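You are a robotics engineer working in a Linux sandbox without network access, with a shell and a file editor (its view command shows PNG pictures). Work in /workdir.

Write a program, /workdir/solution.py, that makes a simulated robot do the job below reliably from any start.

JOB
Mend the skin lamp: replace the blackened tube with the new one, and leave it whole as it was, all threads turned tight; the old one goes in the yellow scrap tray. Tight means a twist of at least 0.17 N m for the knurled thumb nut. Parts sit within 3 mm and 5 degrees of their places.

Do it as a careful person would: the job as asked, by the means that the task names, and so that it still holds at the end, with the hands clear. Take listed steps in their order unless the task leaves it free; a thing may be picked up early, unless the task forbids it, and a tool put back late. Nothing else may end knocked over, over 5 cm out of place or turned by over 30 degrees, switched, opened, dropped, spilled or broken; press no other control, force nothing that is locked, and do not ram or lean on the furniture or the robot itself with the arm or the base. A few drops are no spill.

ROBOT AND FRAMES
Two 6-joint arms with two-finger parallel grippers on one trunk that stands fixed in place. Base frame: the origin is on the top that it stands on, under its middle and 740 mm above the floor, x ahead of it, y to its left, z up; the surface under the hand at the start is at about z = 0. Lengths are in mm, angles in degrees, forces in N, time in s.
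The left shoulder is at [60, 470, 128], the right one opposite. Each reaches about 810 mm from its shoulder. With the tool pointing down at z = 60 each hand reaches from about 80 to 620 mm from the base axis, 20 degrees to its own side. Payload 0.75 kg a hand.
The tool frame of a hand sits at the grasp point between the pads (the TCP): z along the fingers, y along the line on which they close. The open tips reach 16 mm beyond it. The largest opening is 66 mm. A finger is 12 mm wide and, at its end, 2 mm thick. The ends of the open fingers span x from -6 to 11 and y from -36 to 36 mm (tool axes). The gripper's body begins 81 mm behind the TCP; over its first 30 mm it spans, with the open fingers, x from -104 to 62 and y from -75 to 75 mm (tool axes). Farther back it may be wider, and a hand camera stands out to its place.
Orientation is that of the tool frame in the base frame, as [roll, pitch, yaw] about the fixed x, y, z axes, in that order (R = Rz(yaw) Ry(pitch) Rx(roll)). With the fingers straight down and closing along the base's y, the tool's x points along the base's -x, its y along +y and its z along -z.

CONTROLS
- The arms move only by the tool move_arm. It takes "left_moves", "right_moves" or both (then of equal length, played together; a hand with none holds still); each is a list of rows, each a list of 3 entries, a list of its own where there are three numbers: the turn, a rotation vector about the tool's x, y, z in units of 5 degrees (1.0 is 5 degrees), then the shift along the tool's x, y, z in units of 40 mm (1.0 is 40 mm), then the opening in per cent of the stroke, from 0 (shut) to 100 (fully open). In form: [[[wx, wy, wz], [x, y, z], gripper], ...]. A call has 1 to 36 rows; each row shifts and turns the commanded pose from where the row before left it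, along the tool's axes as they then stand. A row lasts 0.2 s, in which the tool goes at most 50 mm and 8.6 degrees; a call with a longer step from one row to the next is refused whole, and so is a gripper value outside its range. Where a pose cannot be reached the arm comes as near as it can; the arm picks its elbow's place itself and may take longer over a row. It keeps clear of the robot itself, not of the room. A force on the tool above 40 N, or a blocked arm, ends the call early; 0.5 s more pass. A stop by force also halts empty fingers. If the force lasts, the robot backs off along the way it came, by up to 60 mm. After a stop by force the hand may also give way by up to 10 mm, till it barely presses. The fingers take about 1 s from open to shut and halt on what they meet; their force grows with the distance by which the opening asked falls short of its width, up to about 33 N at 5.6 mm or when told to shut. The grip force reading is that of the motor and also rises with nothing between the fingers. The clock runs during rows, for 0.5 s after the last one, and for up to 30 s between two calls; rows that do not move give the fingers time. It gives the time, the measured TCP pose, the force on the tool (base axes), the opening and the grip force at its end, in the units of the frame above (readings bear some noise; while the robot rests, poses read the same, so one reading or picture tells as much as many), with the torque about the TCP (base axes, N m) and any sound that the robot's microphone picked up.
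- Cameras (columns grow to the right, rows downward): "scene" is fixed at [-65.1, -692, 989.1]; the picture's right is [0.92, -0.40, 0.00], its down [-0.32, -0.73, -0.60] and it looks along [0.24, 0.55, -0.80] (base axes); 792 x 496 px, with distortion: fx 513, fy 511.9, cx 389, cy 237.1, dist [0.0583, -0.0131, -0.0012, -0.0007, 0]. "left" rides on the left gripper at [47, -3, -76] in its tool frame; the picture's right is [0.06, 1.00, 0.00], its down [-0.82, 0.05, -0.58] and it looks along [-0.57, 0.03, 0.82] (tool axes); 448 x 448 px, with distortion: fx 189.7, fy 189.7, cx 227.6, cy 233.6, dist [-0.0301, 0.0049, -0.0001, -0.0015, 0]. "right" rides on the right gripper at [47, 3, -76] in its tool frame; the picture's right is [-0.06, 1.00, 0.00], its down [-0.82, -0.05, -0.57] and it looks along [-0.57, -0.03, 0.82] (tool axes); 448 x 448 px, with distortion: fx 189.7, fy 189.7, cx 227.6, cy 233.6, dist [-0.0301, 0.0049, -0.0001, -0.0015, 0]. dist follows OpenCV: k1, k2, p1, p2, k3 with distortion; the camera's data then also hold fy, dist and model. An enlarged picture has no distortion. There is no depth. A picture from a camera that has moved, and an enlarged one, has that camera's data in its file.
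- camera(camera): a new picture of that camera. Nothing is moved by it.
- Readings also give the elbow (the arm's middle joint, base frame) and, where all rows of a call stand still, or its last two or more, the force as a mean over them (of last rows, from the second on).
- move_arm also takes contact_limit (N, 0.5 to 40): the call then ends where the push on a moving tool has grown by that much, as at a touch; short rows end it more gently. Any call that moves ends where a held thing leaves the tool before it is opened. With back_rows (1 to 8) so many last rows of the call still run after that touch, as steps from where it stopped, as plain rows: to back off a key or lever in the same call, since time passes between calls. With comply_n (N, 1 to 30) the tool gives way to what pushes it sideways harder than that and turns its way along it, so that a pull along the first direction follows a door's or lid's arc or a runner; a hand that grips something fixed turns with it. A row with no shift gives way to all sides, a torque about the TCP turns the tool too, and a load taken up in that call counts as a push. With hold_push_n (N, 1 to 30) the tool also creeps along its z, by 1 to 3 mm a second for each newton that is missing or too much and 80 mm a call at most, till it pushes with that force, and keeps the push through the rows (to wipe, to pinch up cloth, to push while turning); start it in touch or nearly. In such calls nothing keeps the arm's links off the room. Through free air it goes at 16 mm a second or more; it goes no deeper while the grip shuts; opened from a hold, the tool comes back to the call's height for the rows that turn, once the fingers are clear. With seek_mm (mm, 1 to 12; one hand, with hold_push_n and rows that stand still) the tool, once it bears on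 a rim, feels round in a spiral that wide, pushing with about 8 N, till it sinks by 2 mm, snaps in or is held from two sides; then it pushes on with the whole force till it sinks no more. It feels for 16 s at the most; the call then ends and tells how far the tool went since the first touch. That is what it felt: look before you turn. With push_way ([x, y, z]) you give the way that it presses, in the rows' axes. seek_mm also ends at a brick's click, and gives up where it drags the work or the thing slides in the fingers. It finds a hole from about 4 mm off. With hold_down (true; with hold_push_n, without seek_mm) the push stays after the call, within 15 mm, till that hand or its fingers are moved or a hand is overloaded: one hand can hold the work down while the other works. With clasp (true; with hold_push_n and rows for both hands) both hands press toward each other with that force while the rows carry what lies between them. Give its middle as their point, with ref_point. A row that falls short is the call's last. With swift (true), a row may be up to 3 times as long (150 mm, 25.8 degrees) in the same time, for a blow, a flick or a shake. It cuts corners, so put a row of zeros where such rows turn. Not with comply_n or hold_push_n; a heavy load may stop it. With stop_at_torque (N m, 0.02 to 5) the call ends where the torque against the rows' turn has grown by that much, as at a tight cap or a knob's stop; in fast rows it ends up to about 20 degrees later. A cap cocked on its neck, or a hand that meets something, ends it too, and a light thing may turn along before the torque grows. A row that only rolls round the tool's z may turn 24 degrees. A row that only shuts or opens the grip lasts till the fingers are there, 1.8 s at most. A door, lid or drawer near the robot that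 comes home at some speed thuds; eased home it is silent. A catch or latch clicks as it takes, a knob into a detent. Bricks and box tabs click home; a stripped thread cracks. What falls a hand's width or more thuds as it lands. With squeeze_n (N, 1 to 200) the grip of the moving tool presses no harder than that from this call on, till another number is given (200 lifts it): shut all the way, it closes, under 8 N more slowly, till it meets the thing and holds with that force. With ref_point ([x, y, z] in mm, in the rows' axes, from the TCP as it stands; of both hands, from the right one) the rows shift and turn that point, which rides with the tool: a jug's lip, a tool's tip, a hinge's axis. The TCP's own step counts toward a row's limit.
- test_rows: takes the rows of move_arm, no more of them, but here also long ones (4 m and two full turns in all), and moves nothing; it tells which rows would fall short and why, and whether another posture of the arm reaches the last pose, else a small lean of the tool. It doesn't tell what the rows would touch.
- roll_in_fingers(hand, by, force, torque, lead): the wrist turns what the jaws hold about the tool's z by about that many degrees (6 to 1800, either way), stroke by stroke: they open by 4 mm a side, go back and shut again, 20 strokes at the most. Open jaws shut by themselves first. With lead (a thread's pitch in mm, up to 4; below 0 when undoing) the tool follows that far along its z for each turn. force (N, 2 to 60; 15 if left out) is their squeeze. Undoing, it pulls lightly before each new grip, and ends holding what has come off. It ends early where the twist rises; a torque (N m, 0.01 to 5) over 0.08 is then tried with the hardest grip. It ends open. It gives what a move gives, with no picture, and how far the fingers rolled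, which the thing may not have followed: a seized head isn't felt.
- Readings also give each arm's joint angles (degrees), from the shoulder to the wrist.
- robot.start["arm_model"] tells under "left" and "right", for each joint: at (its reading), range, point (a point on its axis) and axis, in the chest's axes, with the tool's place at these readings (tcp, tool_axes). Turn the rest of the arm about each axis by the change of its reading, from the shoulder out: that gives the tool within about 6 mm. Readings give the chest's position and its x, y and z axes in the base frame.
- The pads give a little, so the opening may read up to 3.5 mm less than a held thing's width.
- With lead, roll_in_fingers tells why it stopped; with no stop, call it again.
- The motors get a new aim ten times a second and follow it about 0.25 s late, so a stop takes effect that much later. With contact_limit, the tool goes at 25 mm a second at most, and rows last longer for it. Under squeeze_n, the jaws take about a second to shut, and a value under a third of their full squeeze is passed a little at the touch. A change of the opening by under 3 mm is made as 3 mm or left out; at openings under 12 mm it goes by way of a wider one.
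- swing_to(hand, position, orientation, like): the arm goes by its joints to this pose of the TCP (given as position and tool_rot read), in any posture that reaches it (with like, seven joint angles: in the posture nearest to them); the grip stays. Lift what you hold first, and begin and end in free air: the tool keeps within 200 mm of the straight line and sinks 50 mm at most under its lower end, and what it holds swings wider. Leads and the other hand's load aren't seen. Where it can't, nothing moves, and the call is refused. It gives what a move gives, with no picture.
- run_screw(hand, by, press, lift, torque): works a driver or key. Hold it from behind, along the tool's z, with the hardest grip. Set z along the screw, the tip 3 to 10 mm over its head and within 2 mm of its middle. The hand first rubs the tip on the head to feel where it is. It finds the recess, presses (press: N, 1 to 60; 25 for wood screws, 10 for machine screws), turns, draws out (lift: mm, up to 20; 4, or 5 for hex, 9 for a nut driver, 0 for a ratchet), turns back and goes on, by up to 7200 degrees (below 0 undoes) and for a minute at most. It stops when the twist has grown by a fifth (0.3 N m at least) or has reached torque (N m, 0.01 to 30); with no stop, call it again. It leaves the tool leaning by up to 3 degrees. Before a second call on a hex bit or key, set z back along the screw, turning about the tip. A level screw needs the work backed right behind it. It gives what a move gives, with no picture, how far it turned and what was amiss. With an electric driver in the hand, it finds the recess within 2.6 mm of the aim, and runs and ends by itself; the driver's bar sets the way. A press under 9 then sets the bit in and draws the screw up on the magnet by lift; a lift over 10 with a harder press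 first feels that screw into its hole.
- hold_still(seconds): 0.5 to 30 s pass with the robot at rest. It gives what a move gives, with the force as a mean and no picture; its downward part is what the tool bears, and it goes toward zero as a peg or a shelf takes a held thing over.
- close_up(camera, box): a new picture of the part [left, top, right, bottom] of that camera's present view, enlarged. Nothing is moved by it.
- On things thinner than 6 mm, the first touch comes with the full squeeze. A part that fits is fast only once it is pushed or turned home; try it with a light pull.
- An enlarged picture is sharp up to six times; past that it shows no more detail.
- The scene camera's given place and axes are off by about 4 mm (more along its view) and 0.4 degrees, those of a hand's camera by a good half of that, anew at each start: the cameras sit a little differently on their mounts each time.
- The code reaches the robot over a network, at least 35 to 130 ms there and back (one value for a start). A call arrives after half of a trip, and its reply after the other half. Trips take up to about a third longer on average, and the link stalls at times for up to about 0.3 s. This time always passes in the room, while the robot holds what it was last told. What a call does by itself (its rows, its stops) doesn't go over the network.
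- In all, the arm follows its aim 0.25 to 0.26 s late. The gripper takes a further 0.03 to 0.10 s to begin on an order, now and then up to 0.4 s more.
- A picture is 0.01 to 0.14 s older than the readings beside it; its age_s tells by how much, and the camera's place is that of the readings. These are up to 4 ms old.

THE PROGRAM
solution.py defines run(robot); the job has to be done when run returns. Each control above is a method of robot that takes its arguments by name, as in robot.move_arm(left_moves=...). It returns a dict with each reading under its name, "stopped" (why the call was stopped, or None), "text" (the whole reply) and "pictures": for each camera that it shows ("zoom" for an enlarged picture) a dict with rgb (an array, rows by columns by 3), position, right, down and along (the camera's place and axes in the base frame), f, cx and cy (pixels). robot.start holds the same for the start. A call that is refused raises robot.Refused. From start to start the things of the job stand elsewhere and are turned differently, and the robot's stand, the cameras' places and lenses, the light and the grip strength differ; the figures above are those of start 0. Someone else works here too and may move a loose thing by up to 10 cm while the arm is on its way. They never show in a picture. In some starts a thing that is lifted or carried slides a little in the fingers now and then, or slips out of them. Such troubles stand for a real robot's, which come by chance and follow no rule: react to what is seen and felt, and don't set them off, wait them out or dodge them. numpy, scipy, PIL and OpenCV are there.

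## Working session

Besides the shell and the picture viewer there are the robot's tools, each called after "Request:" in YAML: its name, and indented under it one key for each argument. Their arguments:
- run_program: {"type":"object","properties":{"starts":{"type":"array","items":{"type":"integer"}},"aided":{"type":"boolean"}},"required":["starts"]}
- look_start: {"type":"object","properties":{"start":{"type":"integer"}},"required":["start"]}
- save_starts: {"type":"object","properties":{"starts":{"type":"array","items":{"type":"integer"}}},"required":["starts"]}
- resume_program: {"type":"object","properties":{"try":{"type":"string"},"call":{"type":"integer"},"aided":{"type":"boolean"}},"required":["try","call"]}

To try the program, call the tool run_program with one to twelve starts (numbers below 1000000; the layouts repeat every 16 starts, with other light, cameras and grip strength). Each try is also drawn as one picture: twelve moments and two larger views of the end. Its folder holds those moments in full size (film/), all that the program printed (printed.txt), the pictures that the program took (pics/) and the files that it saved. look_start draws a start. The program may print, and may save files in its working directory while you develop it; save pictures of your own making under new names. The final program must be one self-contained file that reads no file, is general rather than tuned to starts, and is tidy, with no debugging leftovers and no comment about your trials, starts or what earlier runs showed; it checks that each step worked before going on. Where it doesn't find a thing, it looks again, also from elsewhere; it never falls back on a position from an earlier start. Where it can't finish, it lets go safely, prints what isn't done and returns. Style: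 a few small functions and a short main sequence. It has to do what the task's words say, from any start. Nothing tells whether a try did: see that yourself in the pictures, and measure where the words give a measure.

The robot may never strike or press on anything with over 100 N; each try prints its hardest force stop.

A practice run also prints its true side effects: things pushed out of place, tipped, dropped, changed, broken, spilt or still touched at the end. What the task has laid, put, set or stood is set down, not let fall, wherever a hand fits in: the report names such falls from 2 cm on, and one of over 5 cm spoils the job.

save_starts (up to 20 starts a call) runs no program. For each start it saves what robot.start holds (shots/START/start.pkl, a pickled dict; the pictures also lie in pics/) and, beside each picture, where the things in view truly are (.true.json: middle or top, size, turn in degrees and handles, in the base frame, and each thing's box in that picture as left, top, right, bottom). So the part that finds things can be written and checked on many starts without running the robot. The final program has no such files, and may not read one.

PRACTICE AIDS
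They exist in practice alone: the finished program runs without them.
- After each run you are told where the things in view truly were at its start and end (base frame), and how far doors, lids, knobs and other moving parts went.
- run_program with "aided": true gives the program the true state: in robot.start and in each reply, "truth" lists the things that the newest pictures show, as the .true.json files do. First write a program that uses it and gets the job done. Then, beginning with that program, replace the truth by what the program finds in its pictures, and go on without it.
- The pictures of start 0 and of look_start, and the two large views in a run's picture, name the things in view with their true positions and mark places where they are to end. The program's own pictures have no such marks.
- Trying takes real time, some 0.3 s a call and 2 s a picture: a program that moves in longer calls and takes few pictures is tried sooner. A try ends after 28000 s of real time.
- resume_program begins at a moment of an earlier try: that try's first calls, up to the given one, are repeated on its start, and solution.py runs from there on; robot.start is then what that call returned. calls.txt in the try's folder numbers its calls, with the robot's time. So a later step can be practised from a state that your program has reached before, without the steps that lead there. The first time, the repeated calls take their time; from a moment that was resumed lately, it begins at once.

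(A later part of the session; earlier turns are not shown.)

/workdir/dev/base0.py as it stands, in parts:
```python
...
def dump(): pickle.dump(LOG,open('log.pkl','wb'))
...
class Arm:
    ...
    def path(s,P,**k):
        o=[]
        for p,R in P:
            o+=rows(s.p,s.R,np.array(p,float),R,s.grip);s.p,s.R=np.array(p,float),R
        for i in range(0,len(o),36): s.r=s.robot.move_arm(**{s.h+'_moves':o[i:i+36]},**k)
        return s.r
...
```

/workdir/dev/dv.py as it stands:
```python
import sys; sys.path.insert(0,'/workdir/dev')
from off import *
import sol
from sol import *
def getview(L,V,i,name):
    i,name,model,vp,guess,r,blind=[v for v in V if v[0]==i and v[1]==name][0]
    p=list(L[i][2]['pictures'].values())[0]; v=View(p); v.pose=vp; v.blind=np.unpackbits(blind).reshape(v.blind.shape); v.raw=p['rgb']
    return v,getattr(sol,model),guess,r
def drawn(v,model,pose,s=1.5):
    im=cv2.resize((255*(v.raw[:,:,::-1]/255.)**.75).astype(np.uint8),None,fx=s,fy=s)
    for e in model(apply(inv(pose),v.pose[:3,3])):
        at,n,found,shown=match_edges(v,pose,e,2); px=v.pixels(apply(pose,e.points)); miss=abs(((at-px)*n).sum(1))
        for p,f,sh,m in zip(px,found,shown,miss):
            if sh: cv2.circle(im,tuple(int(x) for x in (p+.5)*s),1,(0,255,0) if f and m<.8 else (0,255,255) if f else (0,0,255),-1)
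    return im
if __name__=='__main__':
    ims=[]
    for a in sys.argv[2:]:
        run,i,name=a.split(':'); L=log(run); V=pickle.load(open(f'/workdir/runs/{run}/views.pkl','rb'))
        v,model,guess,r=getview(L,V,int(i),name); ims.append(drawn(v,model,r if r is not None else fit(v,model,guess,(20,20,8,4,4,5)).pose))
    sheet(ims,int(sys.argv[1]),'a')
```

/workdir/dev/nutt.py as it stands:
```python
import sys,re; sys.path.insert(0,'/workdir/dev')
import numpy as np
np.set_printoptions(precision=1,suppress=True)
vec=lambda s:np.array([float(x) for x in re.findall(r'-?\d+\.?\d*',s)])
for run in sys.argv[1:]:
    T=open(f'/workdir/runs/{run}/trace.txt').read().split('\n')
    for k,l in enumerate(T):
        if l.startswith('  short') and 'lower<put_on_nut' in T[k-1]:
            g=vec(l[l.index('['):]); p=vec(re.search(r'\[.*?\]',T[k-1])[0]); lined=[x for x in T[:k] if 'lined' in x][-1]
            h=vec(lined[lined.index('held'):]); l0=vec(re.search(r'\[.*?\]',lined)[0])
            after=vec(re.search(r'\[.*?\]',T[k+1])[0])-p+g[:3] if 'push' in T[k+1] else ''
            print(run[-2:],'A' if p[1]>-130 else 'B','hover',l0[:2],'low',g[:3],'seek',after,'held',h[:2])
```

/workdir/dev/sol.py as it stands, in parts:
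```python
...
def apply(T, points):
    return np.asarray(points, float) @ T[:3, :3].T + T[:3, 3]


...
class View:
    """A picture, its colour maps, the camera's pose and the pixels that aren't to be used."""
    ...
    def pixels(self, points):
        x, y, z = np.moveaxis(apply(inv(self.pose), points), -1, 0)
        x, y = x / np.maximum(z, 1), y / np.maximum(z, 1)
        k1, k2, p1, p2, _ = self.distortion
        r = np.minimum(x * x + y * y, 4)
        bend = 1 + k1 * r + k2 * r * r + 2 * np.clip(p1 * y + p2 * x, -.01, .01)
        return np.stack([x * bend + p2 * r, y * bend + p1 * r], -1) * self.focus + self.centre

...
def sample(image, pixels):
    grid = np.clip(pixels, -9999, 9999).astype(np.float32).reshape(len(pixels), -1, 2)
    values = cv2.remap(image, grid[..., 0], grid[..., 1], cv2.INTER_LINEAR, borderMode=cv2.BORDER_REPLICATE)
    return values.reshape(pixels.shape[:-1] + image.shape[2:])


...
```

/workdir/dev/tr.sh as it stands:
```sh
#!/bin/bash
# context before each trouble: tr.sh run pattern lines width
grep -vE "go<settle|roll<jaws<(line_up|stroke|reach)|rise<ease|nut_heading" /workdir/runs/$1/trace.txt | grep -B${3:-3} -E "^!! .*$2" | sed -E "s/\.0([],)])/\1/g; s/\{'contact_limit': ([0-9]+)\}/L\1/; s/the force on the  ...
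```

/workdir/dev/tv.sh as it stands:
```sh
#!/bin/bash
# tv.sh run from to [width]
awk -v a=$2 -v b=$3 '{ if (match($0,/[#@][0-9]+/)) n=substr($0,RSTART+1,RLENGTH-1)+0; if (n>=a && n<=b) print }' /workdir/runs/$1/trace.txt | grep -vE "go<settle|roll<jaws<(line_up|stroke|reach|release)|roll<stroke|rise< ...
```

Request:
run_program:
  starts: [48,49,50,51,33,37,43,52]
  aided: true

```text
start 48: the program ran to its end; ended at 1016 s after 549 calls; force stops 0; side effects: none; picture: runs/026_start48/film.png
truly, at the start (base frame, mm): lamp front cover middle [134.0, -130.0, 43.0], turned -90.0 degrees; white tube middle [84.0, -130.0, 30.0], turned -90.0 degrees; new tube middle [300.0, -514.0, 10.0], turned 135.0 degrees; knurled thumb nut middle [134.0, -43.0, 53.0], turned -90.0 degrees; knurled thumb nut middle [134.0, -217.0, 53.0], turned -90.0 degrees; blackened tube middle [184.0, -130.0, 30.0], turned -90.0 degrees; yellow scrap tray top [254.0, 160.0, 4.0], turned -90.0 degrees; lens tissue box middle [559.0, 420.0, 25.0], turned -79.0 degrees; tube packing rest middle [246.0, -483.0, 10.0], turned -77.0 degrees; yellow scrap tray middle [254.0, 160.0, 14.0], turned -90.0 degrees; drying beads tub middle [559.0, 800.0, 45.0], turned -102.0 degrees; leaflet middle [466.0, -169.0, 133.0], turned -83.0 degrees
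truly, at the end (base frame, mm): lamp front cover middle [128.0, -143.0, 43.0], turned -88.0 degrees; white tube middle [78.0, -145.0, 30.0], turned -89.0 degrees; new tube middle [177.0, -142.0, 30.0], turned -88.0 degrees; knurled thumb nut middle [125.0, -56.0, 53.0], turned 38.0 degrees; knurled thumb nut middle [130.0, -230.0, 53.0], turned -171.0 degrees; blackened tube middle [251.0, 152.0, 12.0], turned -89.0 degrees; yellow scrap tray top [250.0, 161.0, 4.0], turned -90.0 degrees; tube packing rest middle [246.0, -483.0, 10.0], turned -77.0 degrees; leaflet middle [466.0, -169.0, 133.0], turned -83.0 degrees; yellow scrap tray middle [250.0, 161.0, 14.0], turned -90.0 degrees; skin lamp body middle [129.0, -211.0, 28.0], turned -89.0 degrees
drops ['old tube', 'new tube']
scrap_tube: the old tube slipped out of the fingers
put_in_tube: the new tube slipped out of the fingers
The lamp is mended.
calls 549 real 925

start 49: the program ran to its end; ended at 879 s after 487 calls; force stops 1, the hardest at 40 N; side effects: w lamp tube old was dropped, not set down; picture: runs/026_start49/film.png
truly, at the start (base frame, mm): lamp front cover middle [134.0, -130.0, 43.0], turned -90.0 degrees; white tube middle [84.0, -130.0, 30.0], turned -90.0 degrees; new tube middle [304.0, -340.0, 8.0], turned -91.0 degrees; knurled thumb nut middle [134.0, -43.0, 53.0], turned -90.0 degrees; knurled thumb nut middle [134.0, -217.0, 53.0], turned -90.0 degrees; blackened tube middle [184.0, -130.0, 30.0], turned -90.0 degrees; yellow scrap tray top [254.0, 160.0, 4.0], turned -90.0 degrees; leaflet middle [442.0, -153.0, 133.0], turned -86.0 degrees; yellow scrap tray middle [254.0, 160.0, 14.0], turned -90.0 degrees; skin lamp body middle [134.0, -198.0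, 28.0], turned -90.0 degrees; tube packing rest middle [254.0, -470.0, 10.0], turned -90.0 degrees
truly, at the end (base frame, mm): lamp front cover middle [126.0, -141.0, 43.0], turned -88.0 degrees; white tube middle [77.0, -142.0, 30.0], turned -88.0 degrees; new tube middle [177.0, -139.0, 30.0], turned -88.0 degrees; knurled thumb nut middle [124.0, -54.0, 53.0], turned 33.0 degrees; knurled thumb nut middle [129.0, -228.0, 53.0], turned -174.0 degrees; blackened tube middle [248.0, 147.0, 12.0], turned -88.0 degrees; yellow scrap tray top [254.0, 160.0, 4.0], turned -90.0 degrees; tube packing rest middle [254.0, -470.0, 10.0], turned -90.0 degrees; lens tissue box middle [559.0, 420.0, 25.0], turned -79.0 degrees; leaflet middle [442.0, -153.0, 133.0], turned -86.0 degrees; yellow scrap tray middle [254.0, 160.0, 14.0], turned -90.0 degrees
drops ['old tube']
pull_out_tube: stopped in row 2 (right hand): the force on the tool passed its limit at 40 N (the readings are from after the stop); the commanded pose is now the measured one
scrap_tube: the old tube slipped out of the fingers
The lamp is mended.
calls 487 real 827

start 50: the program ran to its end; ended at 1217 s after 662 calls; force stops 0; side effects: none; picture: runs/026_start50/film.png
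truly, at the start (base frame, mm): lamp front cover middle [134.0, -130.0, 43.0], turned -90.0 degrees; white tube middle [84.0, -130.0, 30.0], turned -90.0 degrees; new tube middle [313.0, -467.0, 11.0], turned 177.0 degrees; knurled thumb nut middle [134.0, -43.0, 53.0], turned -90.0 degrees; knurled thumb nut middle [134.0, -217.0, 53.0], turned -90.0 degrees; blackened tube middle [184.0, -130.0, 30.0], turned -90.0 degrees; yellow scrap tray top [254.0, 160.0, 4.0], turned -90.0 degrees; tube packing rest middle [269.0, -473.0, 10.0], turned -99.0 degrees; lens tissue box middle [559.0, 420.0, 25.0], turned -79.0 degrees; leaflet middle [463.0, -195.0, 133.0], turned -78.0 degrees; skin lamp body middle [134.0, -197.0, 28.0], turned -90.0 degrees; yellow scrap tray middle [254.0, 160.0, 14.0], turned -90.0 degrees; drying beads tub middle [559.0, 800.0, 45.0], turned -102.0 degrees
truly, at the end (base frame, mm): lamp front cover middle [127.0, -148.0, 43.0], turned -88.0 degrees; white tube middle [77.0, -151.0, 30.0], turned -87.0 degrees; new tube middle [177.0, -146.0, 30.0], turned -87.0 degrees; knurled thumb nut middle [122.0, -61.0, 53.0], turned 58.0 degrees; knurled thumb nut middle [131.0, -235.0, 53.0], turned -176.0 degrees; blackened tube middle [256.0, 161.0, 12.0], turned -89.0 degrees; yellow scrap tray top [251.0, 160.0, 4.0], turned -88.0 degrees; tube packing rest middle [269.0, -473.0, 10.0], turned -99.0 degrees; lens tissue box middle [559.0, 420.0, 25.0], turned -79.0 degrees; leaflet middle [463.0, -195.0, 133.0], turned -78.0 degrees; yellow scrap tray middle [251.0, 160.0, 14.0], turned -88.0 degrees; skin lamp body middle [130.0, -216.0, 28.0], turned -87.0 degrees
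drops ['far', 'new tube']
take_off_nut: the nut slipped out of the fingers
take_off_nut: the nut isn't on its stud
put_in_tube: the new tube slipped out of the fingers
The lamp is mended.
calls 662 real 1066

start 51: the program ran to its end; ended at 984 s after 550 calls; force stops 0; side effects: none; picture: runs/026_start51/film.png
truly, at the start (base frame, mm): lamp front cover middle [134.0, -130.0, 43.0], turned -90.0 degrees; white tube middle [84.0, -130.0, 30.0], turned -90.0 degrees; new tube middle [350.0, -445.0, 8.0], turned -61.0 degrees; knurled thumb nut middle [134.0, -43.0, 53.0], turned -90.0 degrees; knurled thumb nut middle [134.0, -217.0, 53.0], turned -90.0 degrees; blackened tube middle [184.0, -130.0, 30.0], turned -90.0 degrees; yellow scrap tray top [254.0, 160.0, 4.0], turned -90.0 degrees; leaflet middle [443.0, -125.0, 133.0], turned -97.0 degrees; yellow scrap tray middle [254.0, 160.0, 14.0], turned -90.0 degrees; skin lamp body middle [134.0, -198.0, 28.0], turned -90.0 degrees; tube packing rest middle [254.0, -470.0, 10.0], turned -90.0 degrees
truly, at the end (base frame, mm): lamp front cover middle [134.0, -142.0, 43.0], turned -90.0 degrees; white tube middle [84.0, -142.0, 30.0], turned -90.0 degrees; new tube middle [184.0, -142.0, 30.0], turned 90.0 degrees; knurled thumb nut middle [134.0, -55.0, 53.0], turned 19.0 degrees; knurled thumb nut middle [134.0, -229.0, 53.0], turned 177.0 degrees; blackened tube middle [255.0, 138.0, 20.0], turned -90.0 degrees; yellow scrap tray top [254.0, 160.0, 4.0], turned -90.0 degrees; tube packing rest middle [254.0, -470.0, 10.0], turned -90.0 degrees; lens tissue box middle [559.0, 420.0, 25.0], turned -79.0 degrees; yellow scrap tray middle [254.0, 160.0, 14.0], turned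 -90.0 degrees; leaflet middle [443.0, -125.0, 133.0], turned -97.0 degrees; skin lamp body middle [134.0, -210.0, 28.0], turned -90.0 degrees
drops ['old tube']
scrap_tube: the old tube slipped out of the fingers
tighten_nut: the right arm can't get there
The lamp is mended.
calls 550 real 939

start 33: the program ran to its end; ended at 662 s after 406 calls; force stops 0; side effects: none; picture: runs/026_start33/film.png
truly, at the start (base frame, mm): lamp front cover middle [134.0, -130.0, 43.0], turned -90.0 degrees; white tube middle [84.0, -130.0, 30.0], turned -90.0 degrees; new tube middle [304.0, -340.0, 8.0], turned -91.0 degrees; knurled thumb nut middle [134.0, -43.0, 53.0], turned -90.0 degrees; knurled thumb nut middle [134.0, -217.0, 53.0], turned -90.0 degrees; blackened tube middle [184.0, -130.0, 30.0], turned -90.0 degrees; yellow scrap tray top [254.0, 160.0, 4.0], turned -90.0 degrees; lens tissue box middle [559.0, 420.0, 25.0], turned -79.0 degrees; tube packing rest middle [254.0, -470.0, 10.0], turned -90.0 degrees; leaflet middle [442.0, -153.0, 133.0], turned -86.0 degrees; yellow scrap tray middle [254.0, 160.0, 14.0], turned -90.0 degrees; skin lamp body middle [134.0, -198.0, 28.0], turned -90.0 degrees; drying beads tub middle [559.0, 800.0, 45.0], turned -102.0 degrees
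truly, at the end (base frame, mm): lamp front cover middle [295.0, -728.0, 22.0], turned -89.0 degrees; white tube middle [78.0, -140.0, 30.0], turned -89.0 degrees; new tube middle [304.0, -340.0, 8.0], turned -91.0 degrees; knurled thumb nut middle [182.0, 25.0, 8.0], turned -152.0 degrees; knurled thumb nut middle [216.0, -293.0, 8.0], turned -163.0 degrees; blackened tube middle [177.0, -139.0, 30.0], turned -89.0 degrees; yellow scrap tray top [254.0, 160.0, 4.0], turned -90.0 degrees; tube packing rest middle [254.0, -470.0, 10.0], turned -90.0 degrees; lens tissue box middle [559.0, 420.0, 25.0], turned -79.0 degrees; leaflet middle [442.0, -153.0, 133.0], turned -86.0 degrees; yellow scrap tray middle [254.0, 160.0, 14.0], turned -90.0 degrees
drops ['new tube']
scrap_tube: the old tube slipped out of the fingers
scrap_tube: the hand doesn't come to rest over the old tube
scrap_tube: the hand doesn't come to rest over the old tube
scrap_tube: the hand doesn't come to rest over the old tube
scrap_tube: the hand doesn't come to rest over the old tube
scrap_tube: the hand doesn't come to rest over the old tube
scrap_tube: the hand doesn't come to rest over the old tube
scrap_tube: the hand doesn't come to rest over the old tube
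Not done: scrap_tube, clear_hands, put_in_tube, sight_lamp, put_on_cover, run_down_nut, tighten_nut, run_down_nut, tighten_nut
calls 406 real 555

start 37: the program ran to its end; ended at 792 s after 407 calls; force stops 0; side effects: w lamp tube old was dropped, not set down; picture: runs/026_start37/film.png
truly, at the start (base frame, mm): lamp front cover middle [134.0, -130.0, 43.0], turned -90.0 degrees; white tube middle [84.0, -130.0, 30.0], turned -90.0 degrees; new tube middle [265.0, -341.0, 8.0], turned 86.0 degrees; knurled thumb nut middle [134.0, -43.0, 53.0], turned -90.0 degrees; knurled thumb nut middle [134.0, -217.0, 53.0], turned -90.0 degrees; blackened tube middle [184.0, -130.0, 30.0], turned -90.0 degrees; yellow scrap tray top [254.0, 160.0, 4.0], turned -90.0 degrees; lens tissue box middle [559.0, 420.0, 25.0], turned -79.0 degrees; leaflet middle [452.0, -223.0, 133.0], turned -102.0 degrees; tube packing rest middle [219.0, -477.0, 10.0], turned -98.0 degrees; skin lamp body middle [134.0, -198.0, 28.0], turned -90.0 degrees; yellow scrap tray middle [254.0, 160.0, 14.0], turned -90.0 degrees; drying beads tub middle [559.0, 800.0, 45.0], turned -102.0 degrees
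truly, at the end (base frame, mm): lamp front cover middle [296.0, -735.0, 22.0], turned -88.0 degrees; white tube middle [92.0, -154.0, 30.0], turned -85.0 degrees; new tube middle [265.0, -341.0, 8.0], turned 86.0 degrees; knurled thumb nut middle [198.0, 9.0, 8.0], turned -168.0 degrees; knurled thumb nut middle [288.0, -227.0, 8.0], turned 145.0 degrees; blackened tube middle [362.0, -145.0, 8.0], turned -102.0 degrees; yellow scrap tray top [254.0, 160.0, 4.0], turned -90.0 degrees; tube packing rest middle [219.0, -477.0, 10.0], turned -98.0 degrees; leaflet middle [452.0, -223.0, 133.0], turned -102.0 degrees; lens tissue box middle [559.0, 420.0, 25.0], turned -79.0 degrees; skin lamp body middle [147.0, -217.0, 28.0], turned -85.0 degrees; yellow scrap tray middle [254.0, 160.0, 14.0], turned -90.0 degrees
drops ['old tube']
take_off_nut: the fingers shut to 0.0 mm instead of 24 mm
scrap_tube: the old tube slipped out of the fingers
scrap_tube: the old tube isn't where it was
scrap_tube: the old tube isn't where it was
scrap_tube: the hand doesn't come to rest over the old tube
scrap_tube: the old tube can't be found
scrap_tube: the hand doesn't come to rest over the old tube
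scrap_tube: the hand doesn't come to rest over the old tube
scrap_tube: the hand doesn't come to rest over the old tube
Not done: scrap_tube, clear_hands, put_in_tube, sight_lamp, put_on_cover, run_down_nut, tighten_nut, run_down_nut, tighten_nut
calls 407 real 638

start 43: the program ran to its end; ended at 1304 s after 694 calls; force stops 0; side effects: none; picture: runs/026_start43/film.png
truly, at the start (base frame, mm): lamp front cover middle [134.0, -130.0, 43.0], turned -90.0 degrees; white tube middle [84.0, -130.0, 30.0], turned -90.0 degrees; new tube middle [296.0, -394.0, 10.0], turned -90.0 degrees; knurled thumb nut middle [134.0, -43.0, 53.0], turned -90.0 degrees; knurled thumb nut middle [134.0, -217.0, 53.0], turned -90.0 degrees; blackened tube middle [184.0, -130.0, 30.0], turned -90.0 degrees; yellow scrap tray top [254.0, 160.0, 4.0], turned -90.0 degrees; yellow scrap tray middle [254.0, 160.0, 14.0], turned -90.0 degrees; tube packing rest middle [275.0, -460.0, 10.0], turned -67.0 degrees; leaflet middle [473.0, -198.0, 133.0], turned -97.0 degrees; skin lamp body middle [134.0, -198.0, 28.0], turned -90.0 degrees
truly, at the end (base frame, mm): lamp front cover middle [123.0, -148.0, 43.0], turned -86.0 degrees; white tube middle [73.0, -152.0, 30.0], turned -86.0 degrees; new tube middle [172.0, -144.0, 30.0], turned -86.0 degrees; knurled thumb nut middle [116.0, -61.0, 53.0], turned -19.0 degrees; knurled thumb nut middle [129.0, -235.0, 53.0], turned -171.0 degrees; blackened tube middle [258.0, 161.0, 12.0], turned -91.0 degrees; yellow scrap tray top [257.0, 159.0, 4.0], turned -91.0 degrees; tube packing rest middle [275.0, -460.0, 10.0], turned -66.0 degrees; lens tissue box middle [559.0, 420.0, 25.0], turned -79.0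 degrees; leaflet middle [473.0, -198.0, 133.0], turned -97.0 degrees; yellow scrap tray middle [257.0, 159.0, 14.0], turned -91.0 degrees; skin lamp body middle [127.0, -215.0, 28.0], turned -86.0 degrees
drops ['far']
take_off_nut: the nut slipped out of the fingers
take_off_nut: the nut isn't on its stud
take_off_nut: the right arm can't get there
take_off_nut: the right arm can't get there
The lamp is mended.
calls 694 real 1115

start 52: the program ran to its end; ended at 2438 s after 1047 calls; force stops 0; side effects: none; picture: runs/026_start52/film.png
truly, at the start (base frame, mm): lamp front cover middle [134.0, -130.0, 43.0], turned -90.0 degrees; white tube middle [84.0, -130.0, 30.0], turned -90.0 degrees; new tube middle [296.0, -231.0, 8.0], turned -109.0 degrees; knurled thumb nut middle [134.0, -43.0, 53.0], turned -90.0 degrees; knurled thumb nut middle [134.0, -217.0, 53.0], turned -90.0 degrees; blackened tube middle [184.0, -130.0, 30.0], turned -90.0 degrees; yellow scrap tray top [254.0, 160.0, 4.0], turned -90.0 degrees; tube packing rest middle [254.0, -470.0, 10.0], turned -90.0 degrees; lens tissue box middle [559.0, 420.0, 25.0], turned -79.0 degrees; leaflet middle [474.0, -89.0, 133.0], turned -95.0 degrees; skin lamp body middle [134.0, -197.0, 28.0], turned -90.0 degrees; yellow scrap tray middle [254.0, 160.0, 14.0], turned -90.0 degrees; drying beads tub middle [559.0, 800.0, 45.0], turned -102.0 degrees
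truly, at the end (base frame, mm): lamp front cover middle [130.0, -135.0, 43.0], turned -89.0 degrees; white tube middle [80.0, -137.0, 30.0], turned -89.0 degrees; new tube middle [180.0, -135.0, 30.0], turned -89.0 degrees; knurled thumb nut middle [129.0, -49.0, 53.0], turned 141.0 degrees; knurled thumb nut middle [127.0, -217.0, 57.0], turned -143.0 degrees; blackened tube middle [250.0, 178.0, 12.0], turned -89.0 degrees; yellow scrap tray top [247.0, 176.0, 4.0], turned -89.0 degrees; tube packing rest middle [254.0, -470.0, 10.0], turned -90.0 degrees; lens tissue box middle [559.0, 420.0, 25.0], turned -79.0 degrees; yellow scrap tray middle [247.0, 176.0, 14.0], turned -89.0 degrees
drops ['far', 'new tube']
take_off_nut: the nut slipped out of the fingers
take_off_nut: the nut isn't on its stud
put_in_tube: the new tube slipped out of the fingers
run_down_nut: the nut isn't on its stud
run_down_nut: the lying nut isn't where it was
run_down_nut: something is in the way of the fingers
run_down_nut: the lying nut isn't where it was
run_down_nut: something is in the way of the fingers
run_down_nut: the lying nut isn't where it was
run_down_nut: something is in the way of the fingers
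run_down_nut: the lying nut isn't where it was
Not done: run_down_nut, tighten_nut
calls 1047 real 1823
```

```bash
cd /workdir && for s in 33 37 43 49 51 52; do echo $s $(grep TROUBLE runs/026_start$s/trace.txt | head -5 | sed -E "s/!! TROUBLE \((.{25}).*\) (#[0-9]+)/\1 \2;/"); done; dev/tr.sh 026_start33 "old tube slipped" 26 150; dev/tr.sh 026_start37 "shut to" 12 150
```

```text
33 'the old tube slipped out #215; "the hand doesn't come to #245; "the hand doesn't come to #271; "the hand doesn't come to #297; "the hand doesn't come to #323;
37 'the fingers shut to 0.0 #97; 'the old tube slipped out #230; "the old tube isn't where #248; "the old tube isn't where #256; "the hand doesn't come to #294;
43 'the nut slipped out of t #78; "the nut isn't on its stu #93; "the right arm can't get #109; "the right arm can't get #126;
49 'stopped in row 2 (right #202; 'the old tube slipped out #212;
51 'the old tube slipped out #208; "the right arm can't get #525;
52 'the nut slipped out of t #76; "the nut isn't on its stu #87; 'the new tube slipped out #386; "the nut isn't on its stu #644; "the lying nut isn't wher #701;
 @187 lamp 20 [135.6,-148.8,-0.2,-0.1,-0,89.3] [(312,0.86),(73,0.19)] [([133,-209,28],-90,0)]
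 lined lamp [ 0.2 0.13 0.49 0.09 -0.05 0.16] held [0,0,0,0,0,0]
 #189 349.0 r go<lower<reach [157.1,-232.5,31.5] J 130.3 F [-1.1,-0.9,-1.6] w 0.0 L6 row 22 T 
 short 1.3 [ 0.3 -0.77 1.29 0.32 -0.1 -0.14]
 #191 352.3 l go<travel<slipping [186.9,-111,105.7] J -14.2 F [0.2,-2.7,4.1] w 65.9 
 @192 lamp 20 [132.1,-143.7,0.4,0.2,-0.6,89.4] [(454,0.78),(246,0.42)] [([133,-209,28],-90,0)]
 @196 lamp 20 [130.7,-143.7,-0.2,0.1,0.2,89.3] [(442,0.83),(53,0.11)] [([133,-209,28],-90,0)]
 lined lamp [-0.34 0.31 -1.31 0.04 -0.16 0.26] held [0,0,0,0,0,0]
 #198 363.0 l go<lower<reach [181.9,-106.7,43.3] J -13.9 F [0,-1.2,4] w 30.1 L6 
 #199 364.1 l go<lower<reach [180.7,-105.3,37.2] J -14.7 F [-0.3,-2,4.1] w 30.1 L8 
 short -0.1 [-0.74 -0.19 -0.11 -0.28 -0.06 -0.35]
 #200 366.3 r push<pull_out_tube<attempt [157.6,-231.6,31.1] J 130.4 F [-0.7,-3.9,12.9] w 0.0 {'hold_push_n': 10} 
 #201 368.4 r push<pull_out_tube<attempt [157.6,-230.9,31.2] J 130.4 F [-1.9,-7,22.6] w 0.0 {'hold_push_n': 18} 
 #202 370.6 r push<pull_out_tube<attempt [158.1,-230.3,31.1] J 130.4 F [-2.8,-10.6,26.1] w 0.0 {'hold_push_n': 22} 
 #203 371.5 l roll<jaws<grip [182.2,-105.2,37] J -14.8 F [0.1,0.9,4.8] w 14.4 
 #204 372.4 l go<rise<pull_out_tube [182.1,-105.2,37] J -14.8 F [1,0.3,0.7] w 14.4 
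 #205 373.4 l go<rise<pull_out_tube [182,-104.1,36.9] J -14.6 F [-1.4,3.2,-1.9] w 14.4 
 #206 374.4 l go<rise<pull_out_tube [181,-102.4,36.9] J -14.4 F [-2.7,10.1,-7.2] w 14.4 
 #207 375.3 l go<rise<pull_out_tube [180.4,-101.2,37] J -14.1 F [-4.4,13.4,-11.2] w 14.4 
 #208 376.2 l go<rise<pull_out_tube [179.5,-100,36.9] J -14.0 F [-3.6,11.4,-12.2] w 14.4 
 #209 377.2 l go<rise<pull_out_tube [178.8,-99.3,37.1] J -13.8 F [-2.4,8,-14.1] w 14.4 
 #210 378.1 l go<rise<pull_out_tube [179.3,-99.8,41.6] J -14.6 F [0.4,-2,-7.3] w 14.4 ['heard: pop']
== scrap_tube [] #210
 #213 380.6 r roll<jaws<release [157.7,-228.8,31.2] J 131.3 F [1.6,2.3,3] w 5.8 
 #214 383.9 r go<rise<release [154.2,-233.4,91.5] J 134.3 F [1.2,0.7,-7.7] w 6.1 
 #215 385.8 l go<rise<scrap_tube [180.2,-100.9,71.6] J -14.7 F [-0.3,-1.2,0] w 0.0 row 4 the held thing left the tool; 
!! TROUBLE ('the old tube slipped out of the fingers',) #215
 #83 154.3 r go<travel<slipping [177.8,-283,327.2] J 57.3 F [3.4,6.1,4.6] w 65.6 
== undo_nut [-87] #84
== straddle_nut [-87] #84
 #86 161.3 r go<travel<slipping [125.6,-210.9,101.8] J -13.9 F [-0.2,-0.2,4.9] w 65.6 
 @87 lamp 20 [137,-134.5,-0.2,0,0.5,88.7] [(298,0.65),(215,0.47)] [([133,-193,28],-89,0)]
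 @90 lamp 20 [137.9,-133.7,-0.2,-0.1,-0,88.7] [(313,0.67),(68,0.17)] [([133,-193,28],-89,0)]
 lined lamp [-0.55 -0.7 -0.01 0.17 -0.02 0.31] held [0,0,0,0,0,0]
 @91 nut 3 [135.6,-221.4,46.3,0,-0,88.7] [(73,0.91)] [([198,9,8],-168,0),([133,-212,53],-89,0)]
 #93 170.1 r go<lower<reach [136,-222.1,67.8] J -17.4 F [1.1,0,5.1] w 33.7 L6 
 short 1.5 [ 0.15 -1.5 1.49 -0.02 0.09 -0.19]
 #96 173.7 r roll<stroke<undo_nut [132.6,-221,67.1] J 134.5 F [-1.8,-0.4,1.1] w 33.7 
 #97 174.9 r roll<jaws<grip [134.9,-221,67.3] J 135.1 F [-1.4,-2.1,1.4] w 0.0 
!! TROUBLE ('the fingers shut to 0.0 mm instead of 24 mm',) #97
```

```bash
cd /workdir && dev/tr.sh 026_start52 "isn't on its stud" 24 170 | tail -25; dev/tr.sh 026_start51 "get there" 3 330;  dev/tr.sh 026_start43 "get there" 3 330; dev/tr.sh 026_start49 "passed its" 4 130
```

```text
 #614 1185.0 r go<rise<put_on_nut [132.5,-219.7,79.1] J -13.6 F [-0.2,1.4,-6.9] w 23.0 
 @618 nut 10 [132.1,-216.1,56.2,-0.2,0.1,88.1] [(59,0.95)] [([129,-49,53],141,0),([131,-218,68],-162,7)]
 @618 lamp 20 [135.3,-131.7,0.1,-0,-0,88.2] [(131,0.72),(36,0.17)] [([131,-204,28],-89,0)]
 lined lamp [ 0.43 0.3 0.13 -0.22 0.17 -0.05] held [2,-0.1,16,-1.3,0.4,179.8]
 #619 1192.9 r go<lower<put_on_nut [132.2,-215.1,69.7] J -13.0 F [0.9,3.8,1.8] w 23.0 L6 row 4 T 
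 #620 1194.1 r go<lower<put_on_nut [131.9,-215.6,69.3] J -13.0 F [-1.1,-1.7,-0.8] w 23.0 L8 row 3 T 
 #621 1195.3 r go<lower<put_on_nut [131.9,-215.7,69.2] J -13.1 F [-1,-1.7,0.5] w 23.0 L10 row 3 T 
 short 2.7 [ 0.23 -0.1 2.73 -0.02 0.16 0.05]
 #622 1196.8 r go<rise<put_on_nut [130.9,-219.8,79.4] J -13.1 F [-0.2,0.6,-7.5] w 23.0 
 @627 nut 10 [131,-216,53.5,-0.4,0.2,88.1] [(59,0.94)] [([129,-49,53],141,0),([130,-220,68],-162,10)]
 @627 lamp 20 [135,-131.4,-0.2,-0.1,-0,88.3] [(132,0.71),(38,0.18)] [([131,-204,28],-89,0)]
 lined lamp [-0.41 -0.22 -0.28 -0.36 0.22 -0.15] held [1.6,-0.1,16,-0.9,0.4,179.8]
 #628 1206.5 r go<lower<put_on_nut [131.3,-216.5,68.8] J -13.1 F [-0.6,0.1,0] w 23.0 L6 row 4 T 
 #629 1207.8 r go<lower<put_on_nut [131.4,-216.5,68.7] J -13.1 F [-0.7,1.1,2.2] w 23.0 L8 row 3 T 
 #630 1209.1 r go<lower<put_on_nut [131.3,-216.9,68.5] J -13.2 F [-1.1,-2.4,-1.5] w 23.0 L10 row 4 T 
 short 2.1 [-0.11 -0.32 2.12 -0.06 0.2 -0.15]
 #631 1210.1 r roll<jaws<release [131.4,-217.4,68.8] J -13.2 F [-0.2,2.2,-2] w 35.1 
 #632 1212.5 r go<rise<release [130.6,-220.8,103.2] J -13.4 F [0.9,1,-6.3] w 34.7 
== straddle_nut [-87] #632
 @636 lamp 20 [134.7,-135.2,0.9,0.8,0.5,88.4] [(278,0.59),(236,0.5)] [([131,-204,28],-89,0)]
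 @641 lamp 20 [135.6,-136.5,-0,-0,-0.1,88.5] [(293,0.62),(64,0.15)] [([131,-204,28],-89,0)]
 @643 lamp 20 [135.3,-136.5,0.1,-0,0,88.4] [(294,0.62)] [([131,-204,28],-89,0)]
 lined lamp [ 0.56 0.16 0.32 -0.02 0.06 -0.1 ] held [0,0,0,0,0,0]
 @644 nut 3 None [] [([129,-49,53],141,0),([127,-217,57],-143,61)]
!! TROUBLE ("the nut isn't on its stud",) #644
 #523 943.6 r roll<tighten_nut<attempt [137.2,-230.7,68.1] J 70.6 F [1.9,-2.4,5.5] w 22.9 {'ref_point': [3,0,0]} 
 #524 944.4 r roll<tighten_nut<attempt [137.2,-230.8,68.1] J 73.6 F [0,-2.2,4.5] w 22.9 {'ref_point': [3,0,0]} 
 #525 945.8 r roll<jaws<release [137.2,-230.8,68.1] J 73.6 F [0.1,-0.5,-0.2] w 34.1 ["right hand out of reach,approached as far as the arm can: row 1 (row 1: the arm can't take that pose from this posture; short by 0.0 mm and 3.0 degrees)"]
!! TROUBLE ("the right arm can't get there",) #525
 #105 204.7 l go<travel<slipping [300.6,469.7,318.9] J 0.0 F [3.5,-1,-1.4] w 65.9 
 #107 211.2 r go<travel<slipping [76.6,-3.8,108.4] J -2.8 F [-0.2,2,4.1] w 65.8 
 @108 nut 20 [72.3,-8.5,1.4,-0,-0,90] [(80,1)] [([66,0,8],54,0),([134,-221,53],-90,0)]
!! TROUBLE ("the right arm can't get there",) #109
--
 #122 246.8 l go<travel<slipping [299.4,470.6,321.2] J -0.1 F [4.1,1,3.1] w 65.9 
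 #124 253.3 r go<travel<slipping [73.6,-7.3,107.8] J -2.4 F [-0.2,1.8,4.8] w 65.8 
 @125 nut 20 [72.5,-8.2,1.2,-0.1,-0,90] [(79,0.99)] [([66,0,8],54,0),([134,-221,53],-90,0)]
!! TROUBLE ("the right arm can't get there",) #126
 #199 375.8 l go<rise<pull_out_tube [179.1,-97.7,35.7] J -12.2 F [-2.4,5.9,-17.7] w 14.3 
 #200 376.8 l go<rise<pull_out_tube [178.4,-96.9,36.3] J -12.0 F [-1.7,4.4,-17.6] w 14.3 
 #201 377.8 l go<rise<pull_out_tube [178.1,-96,36.9] J -11.9 F [-2.3,5,-19.8] w 14.3 
 #202 378.9 l go<rise<pull_out_tube [180.3,-98,48.1] J -12.5 F [0,-0.5,3.4] w 14.3 row 2 the force on the tool passed i ['heard: p
!! TROUBLE ('stopped in row 2 (right hand): the force on the tool passed its limit at 40 N (the readings are from after the stop);
```

```bash
cd /workdir && dev/tv.sh 026_start52 575 614 150 | grep -v "@.*lamp"; python dev/nutt.py $(ls runs | grep 026_) | sed 's/seek//' | cut -c1-80
```

```text
#576 r go<lower<reach [211.6,-285.4,15.7] J -39.4 F [0.9,1,-1.1] w 33.9 L6 row 13 T 
 short -0.1 [-0.26 0.19 -0.07 0.2 0.24 -0.2 ]
#577 r roll<jaws<grip [211.6,-285.8,15.7] J -39.5 F [1.4,3.5,-0.1] w 23.0 
#578 r go<travel<slipping [125.4,-227.7,92.4] w 23.0 
 @579 nut 10 [125.4,-231.4,78.6,-0.1,-0.2,88.9] [(60,0.98)] [([129,-49,53],141,0),([125,-230,86],-163,0)]
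 @584 nut 10 [133.7,-223.5,60.7,0.4,-0.1,88.5] [(60,0.97)] [([129,-49,53],141,0),([133,-223,69],-163,0)]
 @586 nut 10 [132.4,-217.1,59,0.2,0.1,88.3] [(60,0.97)] [([129,-49,53],141,0),([132,-216,68],-163,2)]
 @588 nut 10 [132,-219,58.8,0.4,-0,88.2] [(60,0.97)] [([129,-49,53],141,0),([131,-219,67],-163,2)]
 @590 nut 10 [132.3,-218,58.9,0.5,-0.1,88.2] [(60,0.97)] [([129,-49,53],141,0),([131,-218,68],-163,2)]
 lined lamp [-0.39 0.48 -0.24 0.38 -0.04 -0.01] sag -0.4 held [2.8,-0.1,16,-1.5,0.2,179.8]
#591 r go<lower<put_on_nut [132.3,-214.5,70.5] J -13.0 F [-0.5,1.2,3.1] w 23.0 L6 row 4 T 
#592 r go<lower<put_on_nut [132.3,-214.3,70.2] J -13.2 F [0,2.3,2.6] w 23.0 L8 row 4 T 
#593 r go<lower<put_on_nut [132.1,-215.1,70.2] J -13.2 F [-0.2,1.8,2.8] w 23.0 L10 row 4 T 
 short 3.7 [-0.59 0.28 3.66 0.19 0.27 -0.02]
#594 r go<rise<put_on_nut [131.4,-218.9,80.8] w 23.0 
 @599 nut 10 [132.7,-217.3,57.1,-0,0,88.3] [(60,0.97)] [([129,-49,53],141,0),([132,-218,68],-163,5)]
 @601 nut 10 [132.6,-217.8,57,-0.1,-0.1,87.9] [(60,0.97)] [([129,-49,53],141,0),([132,-218,68],-163,5)]
 lined lamp [-0.04 0.23 -0.35 -0.16 -0.08 -0.29] sag -0.5 held [2.3,-0.1,16,-1.7,0.3,179.8]
#602 r go<lower<put_on_nut [132.8,-215.3,70] J -12.6 F [1.2,3.3,2.1] w 23.0 L6 row 4 T 
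#603 r go<lower<put_on_nut [132.9,-215.1,69.9] J -13.0 F [0.5,1.1,1.6] w 23.0 L8 row 4 T 
#604 r go<lower<put_on_nut [132.9,-215,69.7] J -12.9 F [0.5,3.4,-1] w 23.0 L10 row 5 T 
 short 3.3 [ 0.26 1.03 3.35 0.25 0.11 -0.2 ]
#605 r go<rise<put_on_nut [131.4,-219.4,79.6] w 23.0 
 @610 nut 10 [133.1,-216.2,55.1,0,-0.1,88.5] [(60,0.97)] [([129,-49,53],141,0),([132,-218,68],-162,7)]
 lined lamp [ 0.24 -0.4 -0.62 0.01 -0.09 0.26] sag -0.6 held [2,-0.1,16,-1.6,0.4,179.8]
#611 r go<lower<put_on_nut [134.1,-213.8,69.8] J -13.5 F [-0.6,2.1,2.6] w 23.0 L6 row 5 T 
#612 r go<lower<put_on_nut [133.6,-214.8,69.8] J -13.3 F [-1,1.2,2.8] w 23.0 L8 row 4 T 
#613 r go<lower<put_on_nut [133.8,-214.3,69.8] J -13.5 F [1.4,5.6,1.7] w 23.0 L10 row 5 T 
 short 3.5 [ 1.04 0.7 3.48 0.12 0.21 -0.15]
#614 r go<rise<put_on_nut [132.5,-219.7,79.1] w 23.0 
43 A hover [-0.5 -0.1] low [-0.1 -0.6  3.7]   held [ 3.7 -0.1]
43 A hover [-0.2 -0.3] low [ 0.1 -0.4 -0. ]   held [ 3.7 -0. ]
43 B hover [0.4 0.2] low [-0.4  0.1 -0.8]   held [ 0.9 -0.1]
48 A hover [-0.3  0.1] low [ 0.3  0.3 -1. ]   held [2.6 0.1]
48 B hover [ 0.2 -0.2] low [-0.2 -0.1 -0.6]   held [ 1.9 -0. ]
49 A hover [-0.3 -0.5] low [ 0.8 -0.6 -0. ]   held [ 3.7 -0. ]
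49 B hover [-0.3 -0.1] low [ 0.  -0.4 -0.3]   held [ 3.3 -0.1]
50 A hover [ 0.1 -0.3] low [ 0.6 -0.7 -0.8]   held [ 0.7 -0. ]
50 B hover [0.  0.2] low [ 0.9  0.3 -1. ]   held [ 2.5 -0.1]
51 A hover [-0.1 -0.6] low [0.5 0.1 4.7]   held [ 2.9 -0. ]
51 A hover [0.5 0.2] low [-0.5 -0.9  3.7]   held [2.9 0. ]
51 A hover [ 0.3 -0.3] low [-0.5 -0.5 -2.2]   held [3.6 0.2]
51 B hover [0.1 0.1] low [-0.3 -0.  -0.5]   held [ 3.3 -0.1]
52 A hover [-0.  0.] low [ 0.2  0.2 -0.9]   held [ 3.  -0.1]
52 B hover [-0.4  0.5] low [-0.6  0.3  3.7]   held [ 2.8 -0.1]
52 B hover [-0.   0.2] low [0.3 1.  3.4]   held [ 2.3 -0.1]
52 B hover [ 0.2 -0.4] low [1.  0.7 3.5]   held [ 2.  -0.1]
52 B hover [0.4 0.3] low [ 0.2 -0.1  2.7]   held [ 2.  -0.1]
52 B hover [-0.4 -0.2] low [-0.1 -0.3  2.1]   held [ 1.6 -0.1]
```

```bash
cd /workdir && dev/tv.sh 026_start52 575 600 150 | grep "@.*lamp"; python dev/dv.py 3 026_start52:579:lamp 026_start52:584:lamp 026_start52:590:lamp
```

```text
 @579 lamp 20 [135.3,-137.4,-0,-0.4,0.2,88.4] [(99,0.53),(51,0.26)] [([131,-204,28],-89,0)]
 @584 lamp 20 [135.6,-131.3,-1.2,-1,-0.1,88.2] [(113,0.61),(71,0.4)] [([131,-204,28],-89,0)]
 @586 lamp 20 [135,-131.7,0.2,0.3,-0,88.3] [(132,0.73),(37,0.17)] [([131,-204,28],-89,0)]
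 @588 lamp 20 [135.2,-131.3,-0,-0.1,0.1,88.2] [(129,0.7),(37,0.17)] [([131,-204,28],-89,0)]
 @590 lamp 20 [135.4,-131.5,0.3,0.1,-0,88.2] [(128,0.71),(36,0.17)] [([131,-204,28],-89,0)]
 @599 lamp 20 [135.3,-131.9,-0.2,-0.1,-0.1,88.2] [(129,0.7),(36,0.17)] [([131,-204,28],-89,0)]
```

View /workdir/v/a.png

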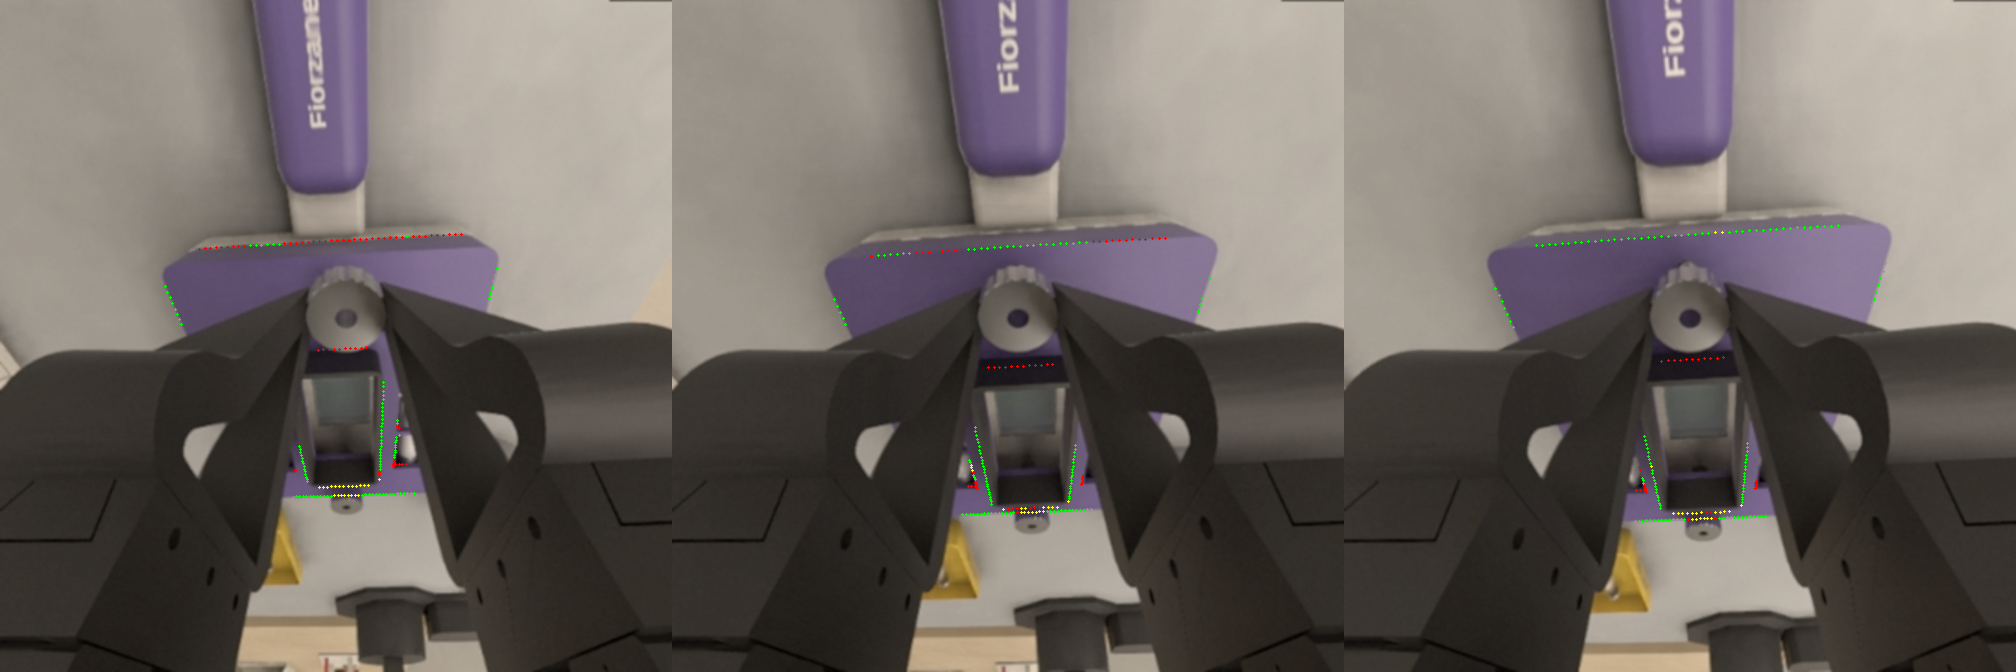

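```bash
cd /workdir && cat > dev/t19.py <<'E'
import sys; sys.path.insert(0,'/workdir/dev')
import pickle,glob
from sol import *
np.set_printoptions(precision=2,suppress=True,linewidth=180)
D=[]
for r in sorted(glob.glob('runs/02[456]*')):
    L=pickle.load(open(f'{r}/log.pkl','rb')); V=pickle.load(open(f'{r}/views.pkl','rb')); row=None
    first=[o['pictures']['zoom'] for n,k,o in L if n=='close_up' and k['camera']=='right'][0]; v0=View(first); cast=np.median(v0.maps['warm'][v0.maps['light']>np.median(v0.maps['light'])])
    v1=View(L[0][2]['pictures']['right']); cast1=np.median(v1.maps['warm'][:200])
    for c,name,m,vp,guess,res,bl in V:
        if m=='cover_edges' and res is not None and 'right' in L[c][2]['pictures']:
            w=[o['right_width'] for n,k,o in L[:c] if 'right_width' in o][-1]
            D.append(dict(run=r[5:],c=c,pic=L[c][2]['pictures']['right'],pose=vp,guess=guess,res=res,bl=bl,cast=cast1,w=w,name=name,truth=[(o['name'],o['centre'],o['yaw']) for o in L[c][2]['truth'] if 'centre' in o]))
            if name=='lamp' and 20<w<25 and vp[1,3]<-200 and c>400:
                v=View(L[c][2]['pictures']['right']); v.pose=vp
                P=[[(-92,y,45) for y in (-60,-40,40,60)],[(-100,y,28) for y in (-60,-40,40,60)],[(-100,y,12) for y in (-60,-40,40,60)],[(-50,y,52) for y in (-6,-3,3,6)]]
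                row=np.r_[cast,cast1,np.median(v.maps['warm'][:150]),sample(v.maps['warm'],v.pixels(apply(res,P))).mean(1)]
    if row is not None: print(r[5:],row)
pickle.dump(D,open('/tmp/cov.pkl','wb')); print(len(D))
E
python dev/t19.py
```

```text
024_start41 [ 0.03  0.03  0.02 -0.19 -0.1   0.04 -0.11]
024_start42 [ 0.01  0.01  0.01 -0.21 -0.11  0.02 -0.13]
024_start44 [-0.01 -0.01 -0.01 -0.23 -0.13  0.01 -0.17]
024_start45 [ 0.01  0.01  0.01 -0.21 -0.12  0.03 -0.15]
024_start46 [ 0.01  0.01  0.   -0.21 -0.13  0.02 -0.15]
024_start47 [-0.   -0.   -0.   -0.22 -0.13  0.01 -0.15]
025_start36 [ 0.02  0.02  0.02 -0.2  -0.11  0.04 -0.12]
025_start38 [ 0.03  0.03  0.02 -0.19 -0.1   0.04 -0.12]
025_start39 [ 0.01  0.01  0.01 -0.2  -0.11  0.03 -0.13]
025_start40 [ 0.01  0.01  0.   -0.21 -0.12  0.02 -0.13]
025_start41 [ 0.03  0.03  0.02 -0.19 -0.09  0.04 -0.14]
026_start43 [ 0.01  0.01  0.01 -0.21 -0.11  0.02 -0.14]
026_start48 [ 0.01  0.01  0.01 -0.2  -0.12  0.03 -0.13]
026_start49 [ 0.01  0.01  0.01 -0.2  -0.11  0.03 -0.14]
026_start50 [ 0.02  0.02  0.02 -0.19 -0.09  0.04 -0.11]
026_start51 [ 0.01  0.01  0.01 -0.2  -0.11  0.02 -0.14]
026_start52 [ 0.04  0.04  0.04 -0.18 -0.17 -0.08 -0.1 ]
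752
```

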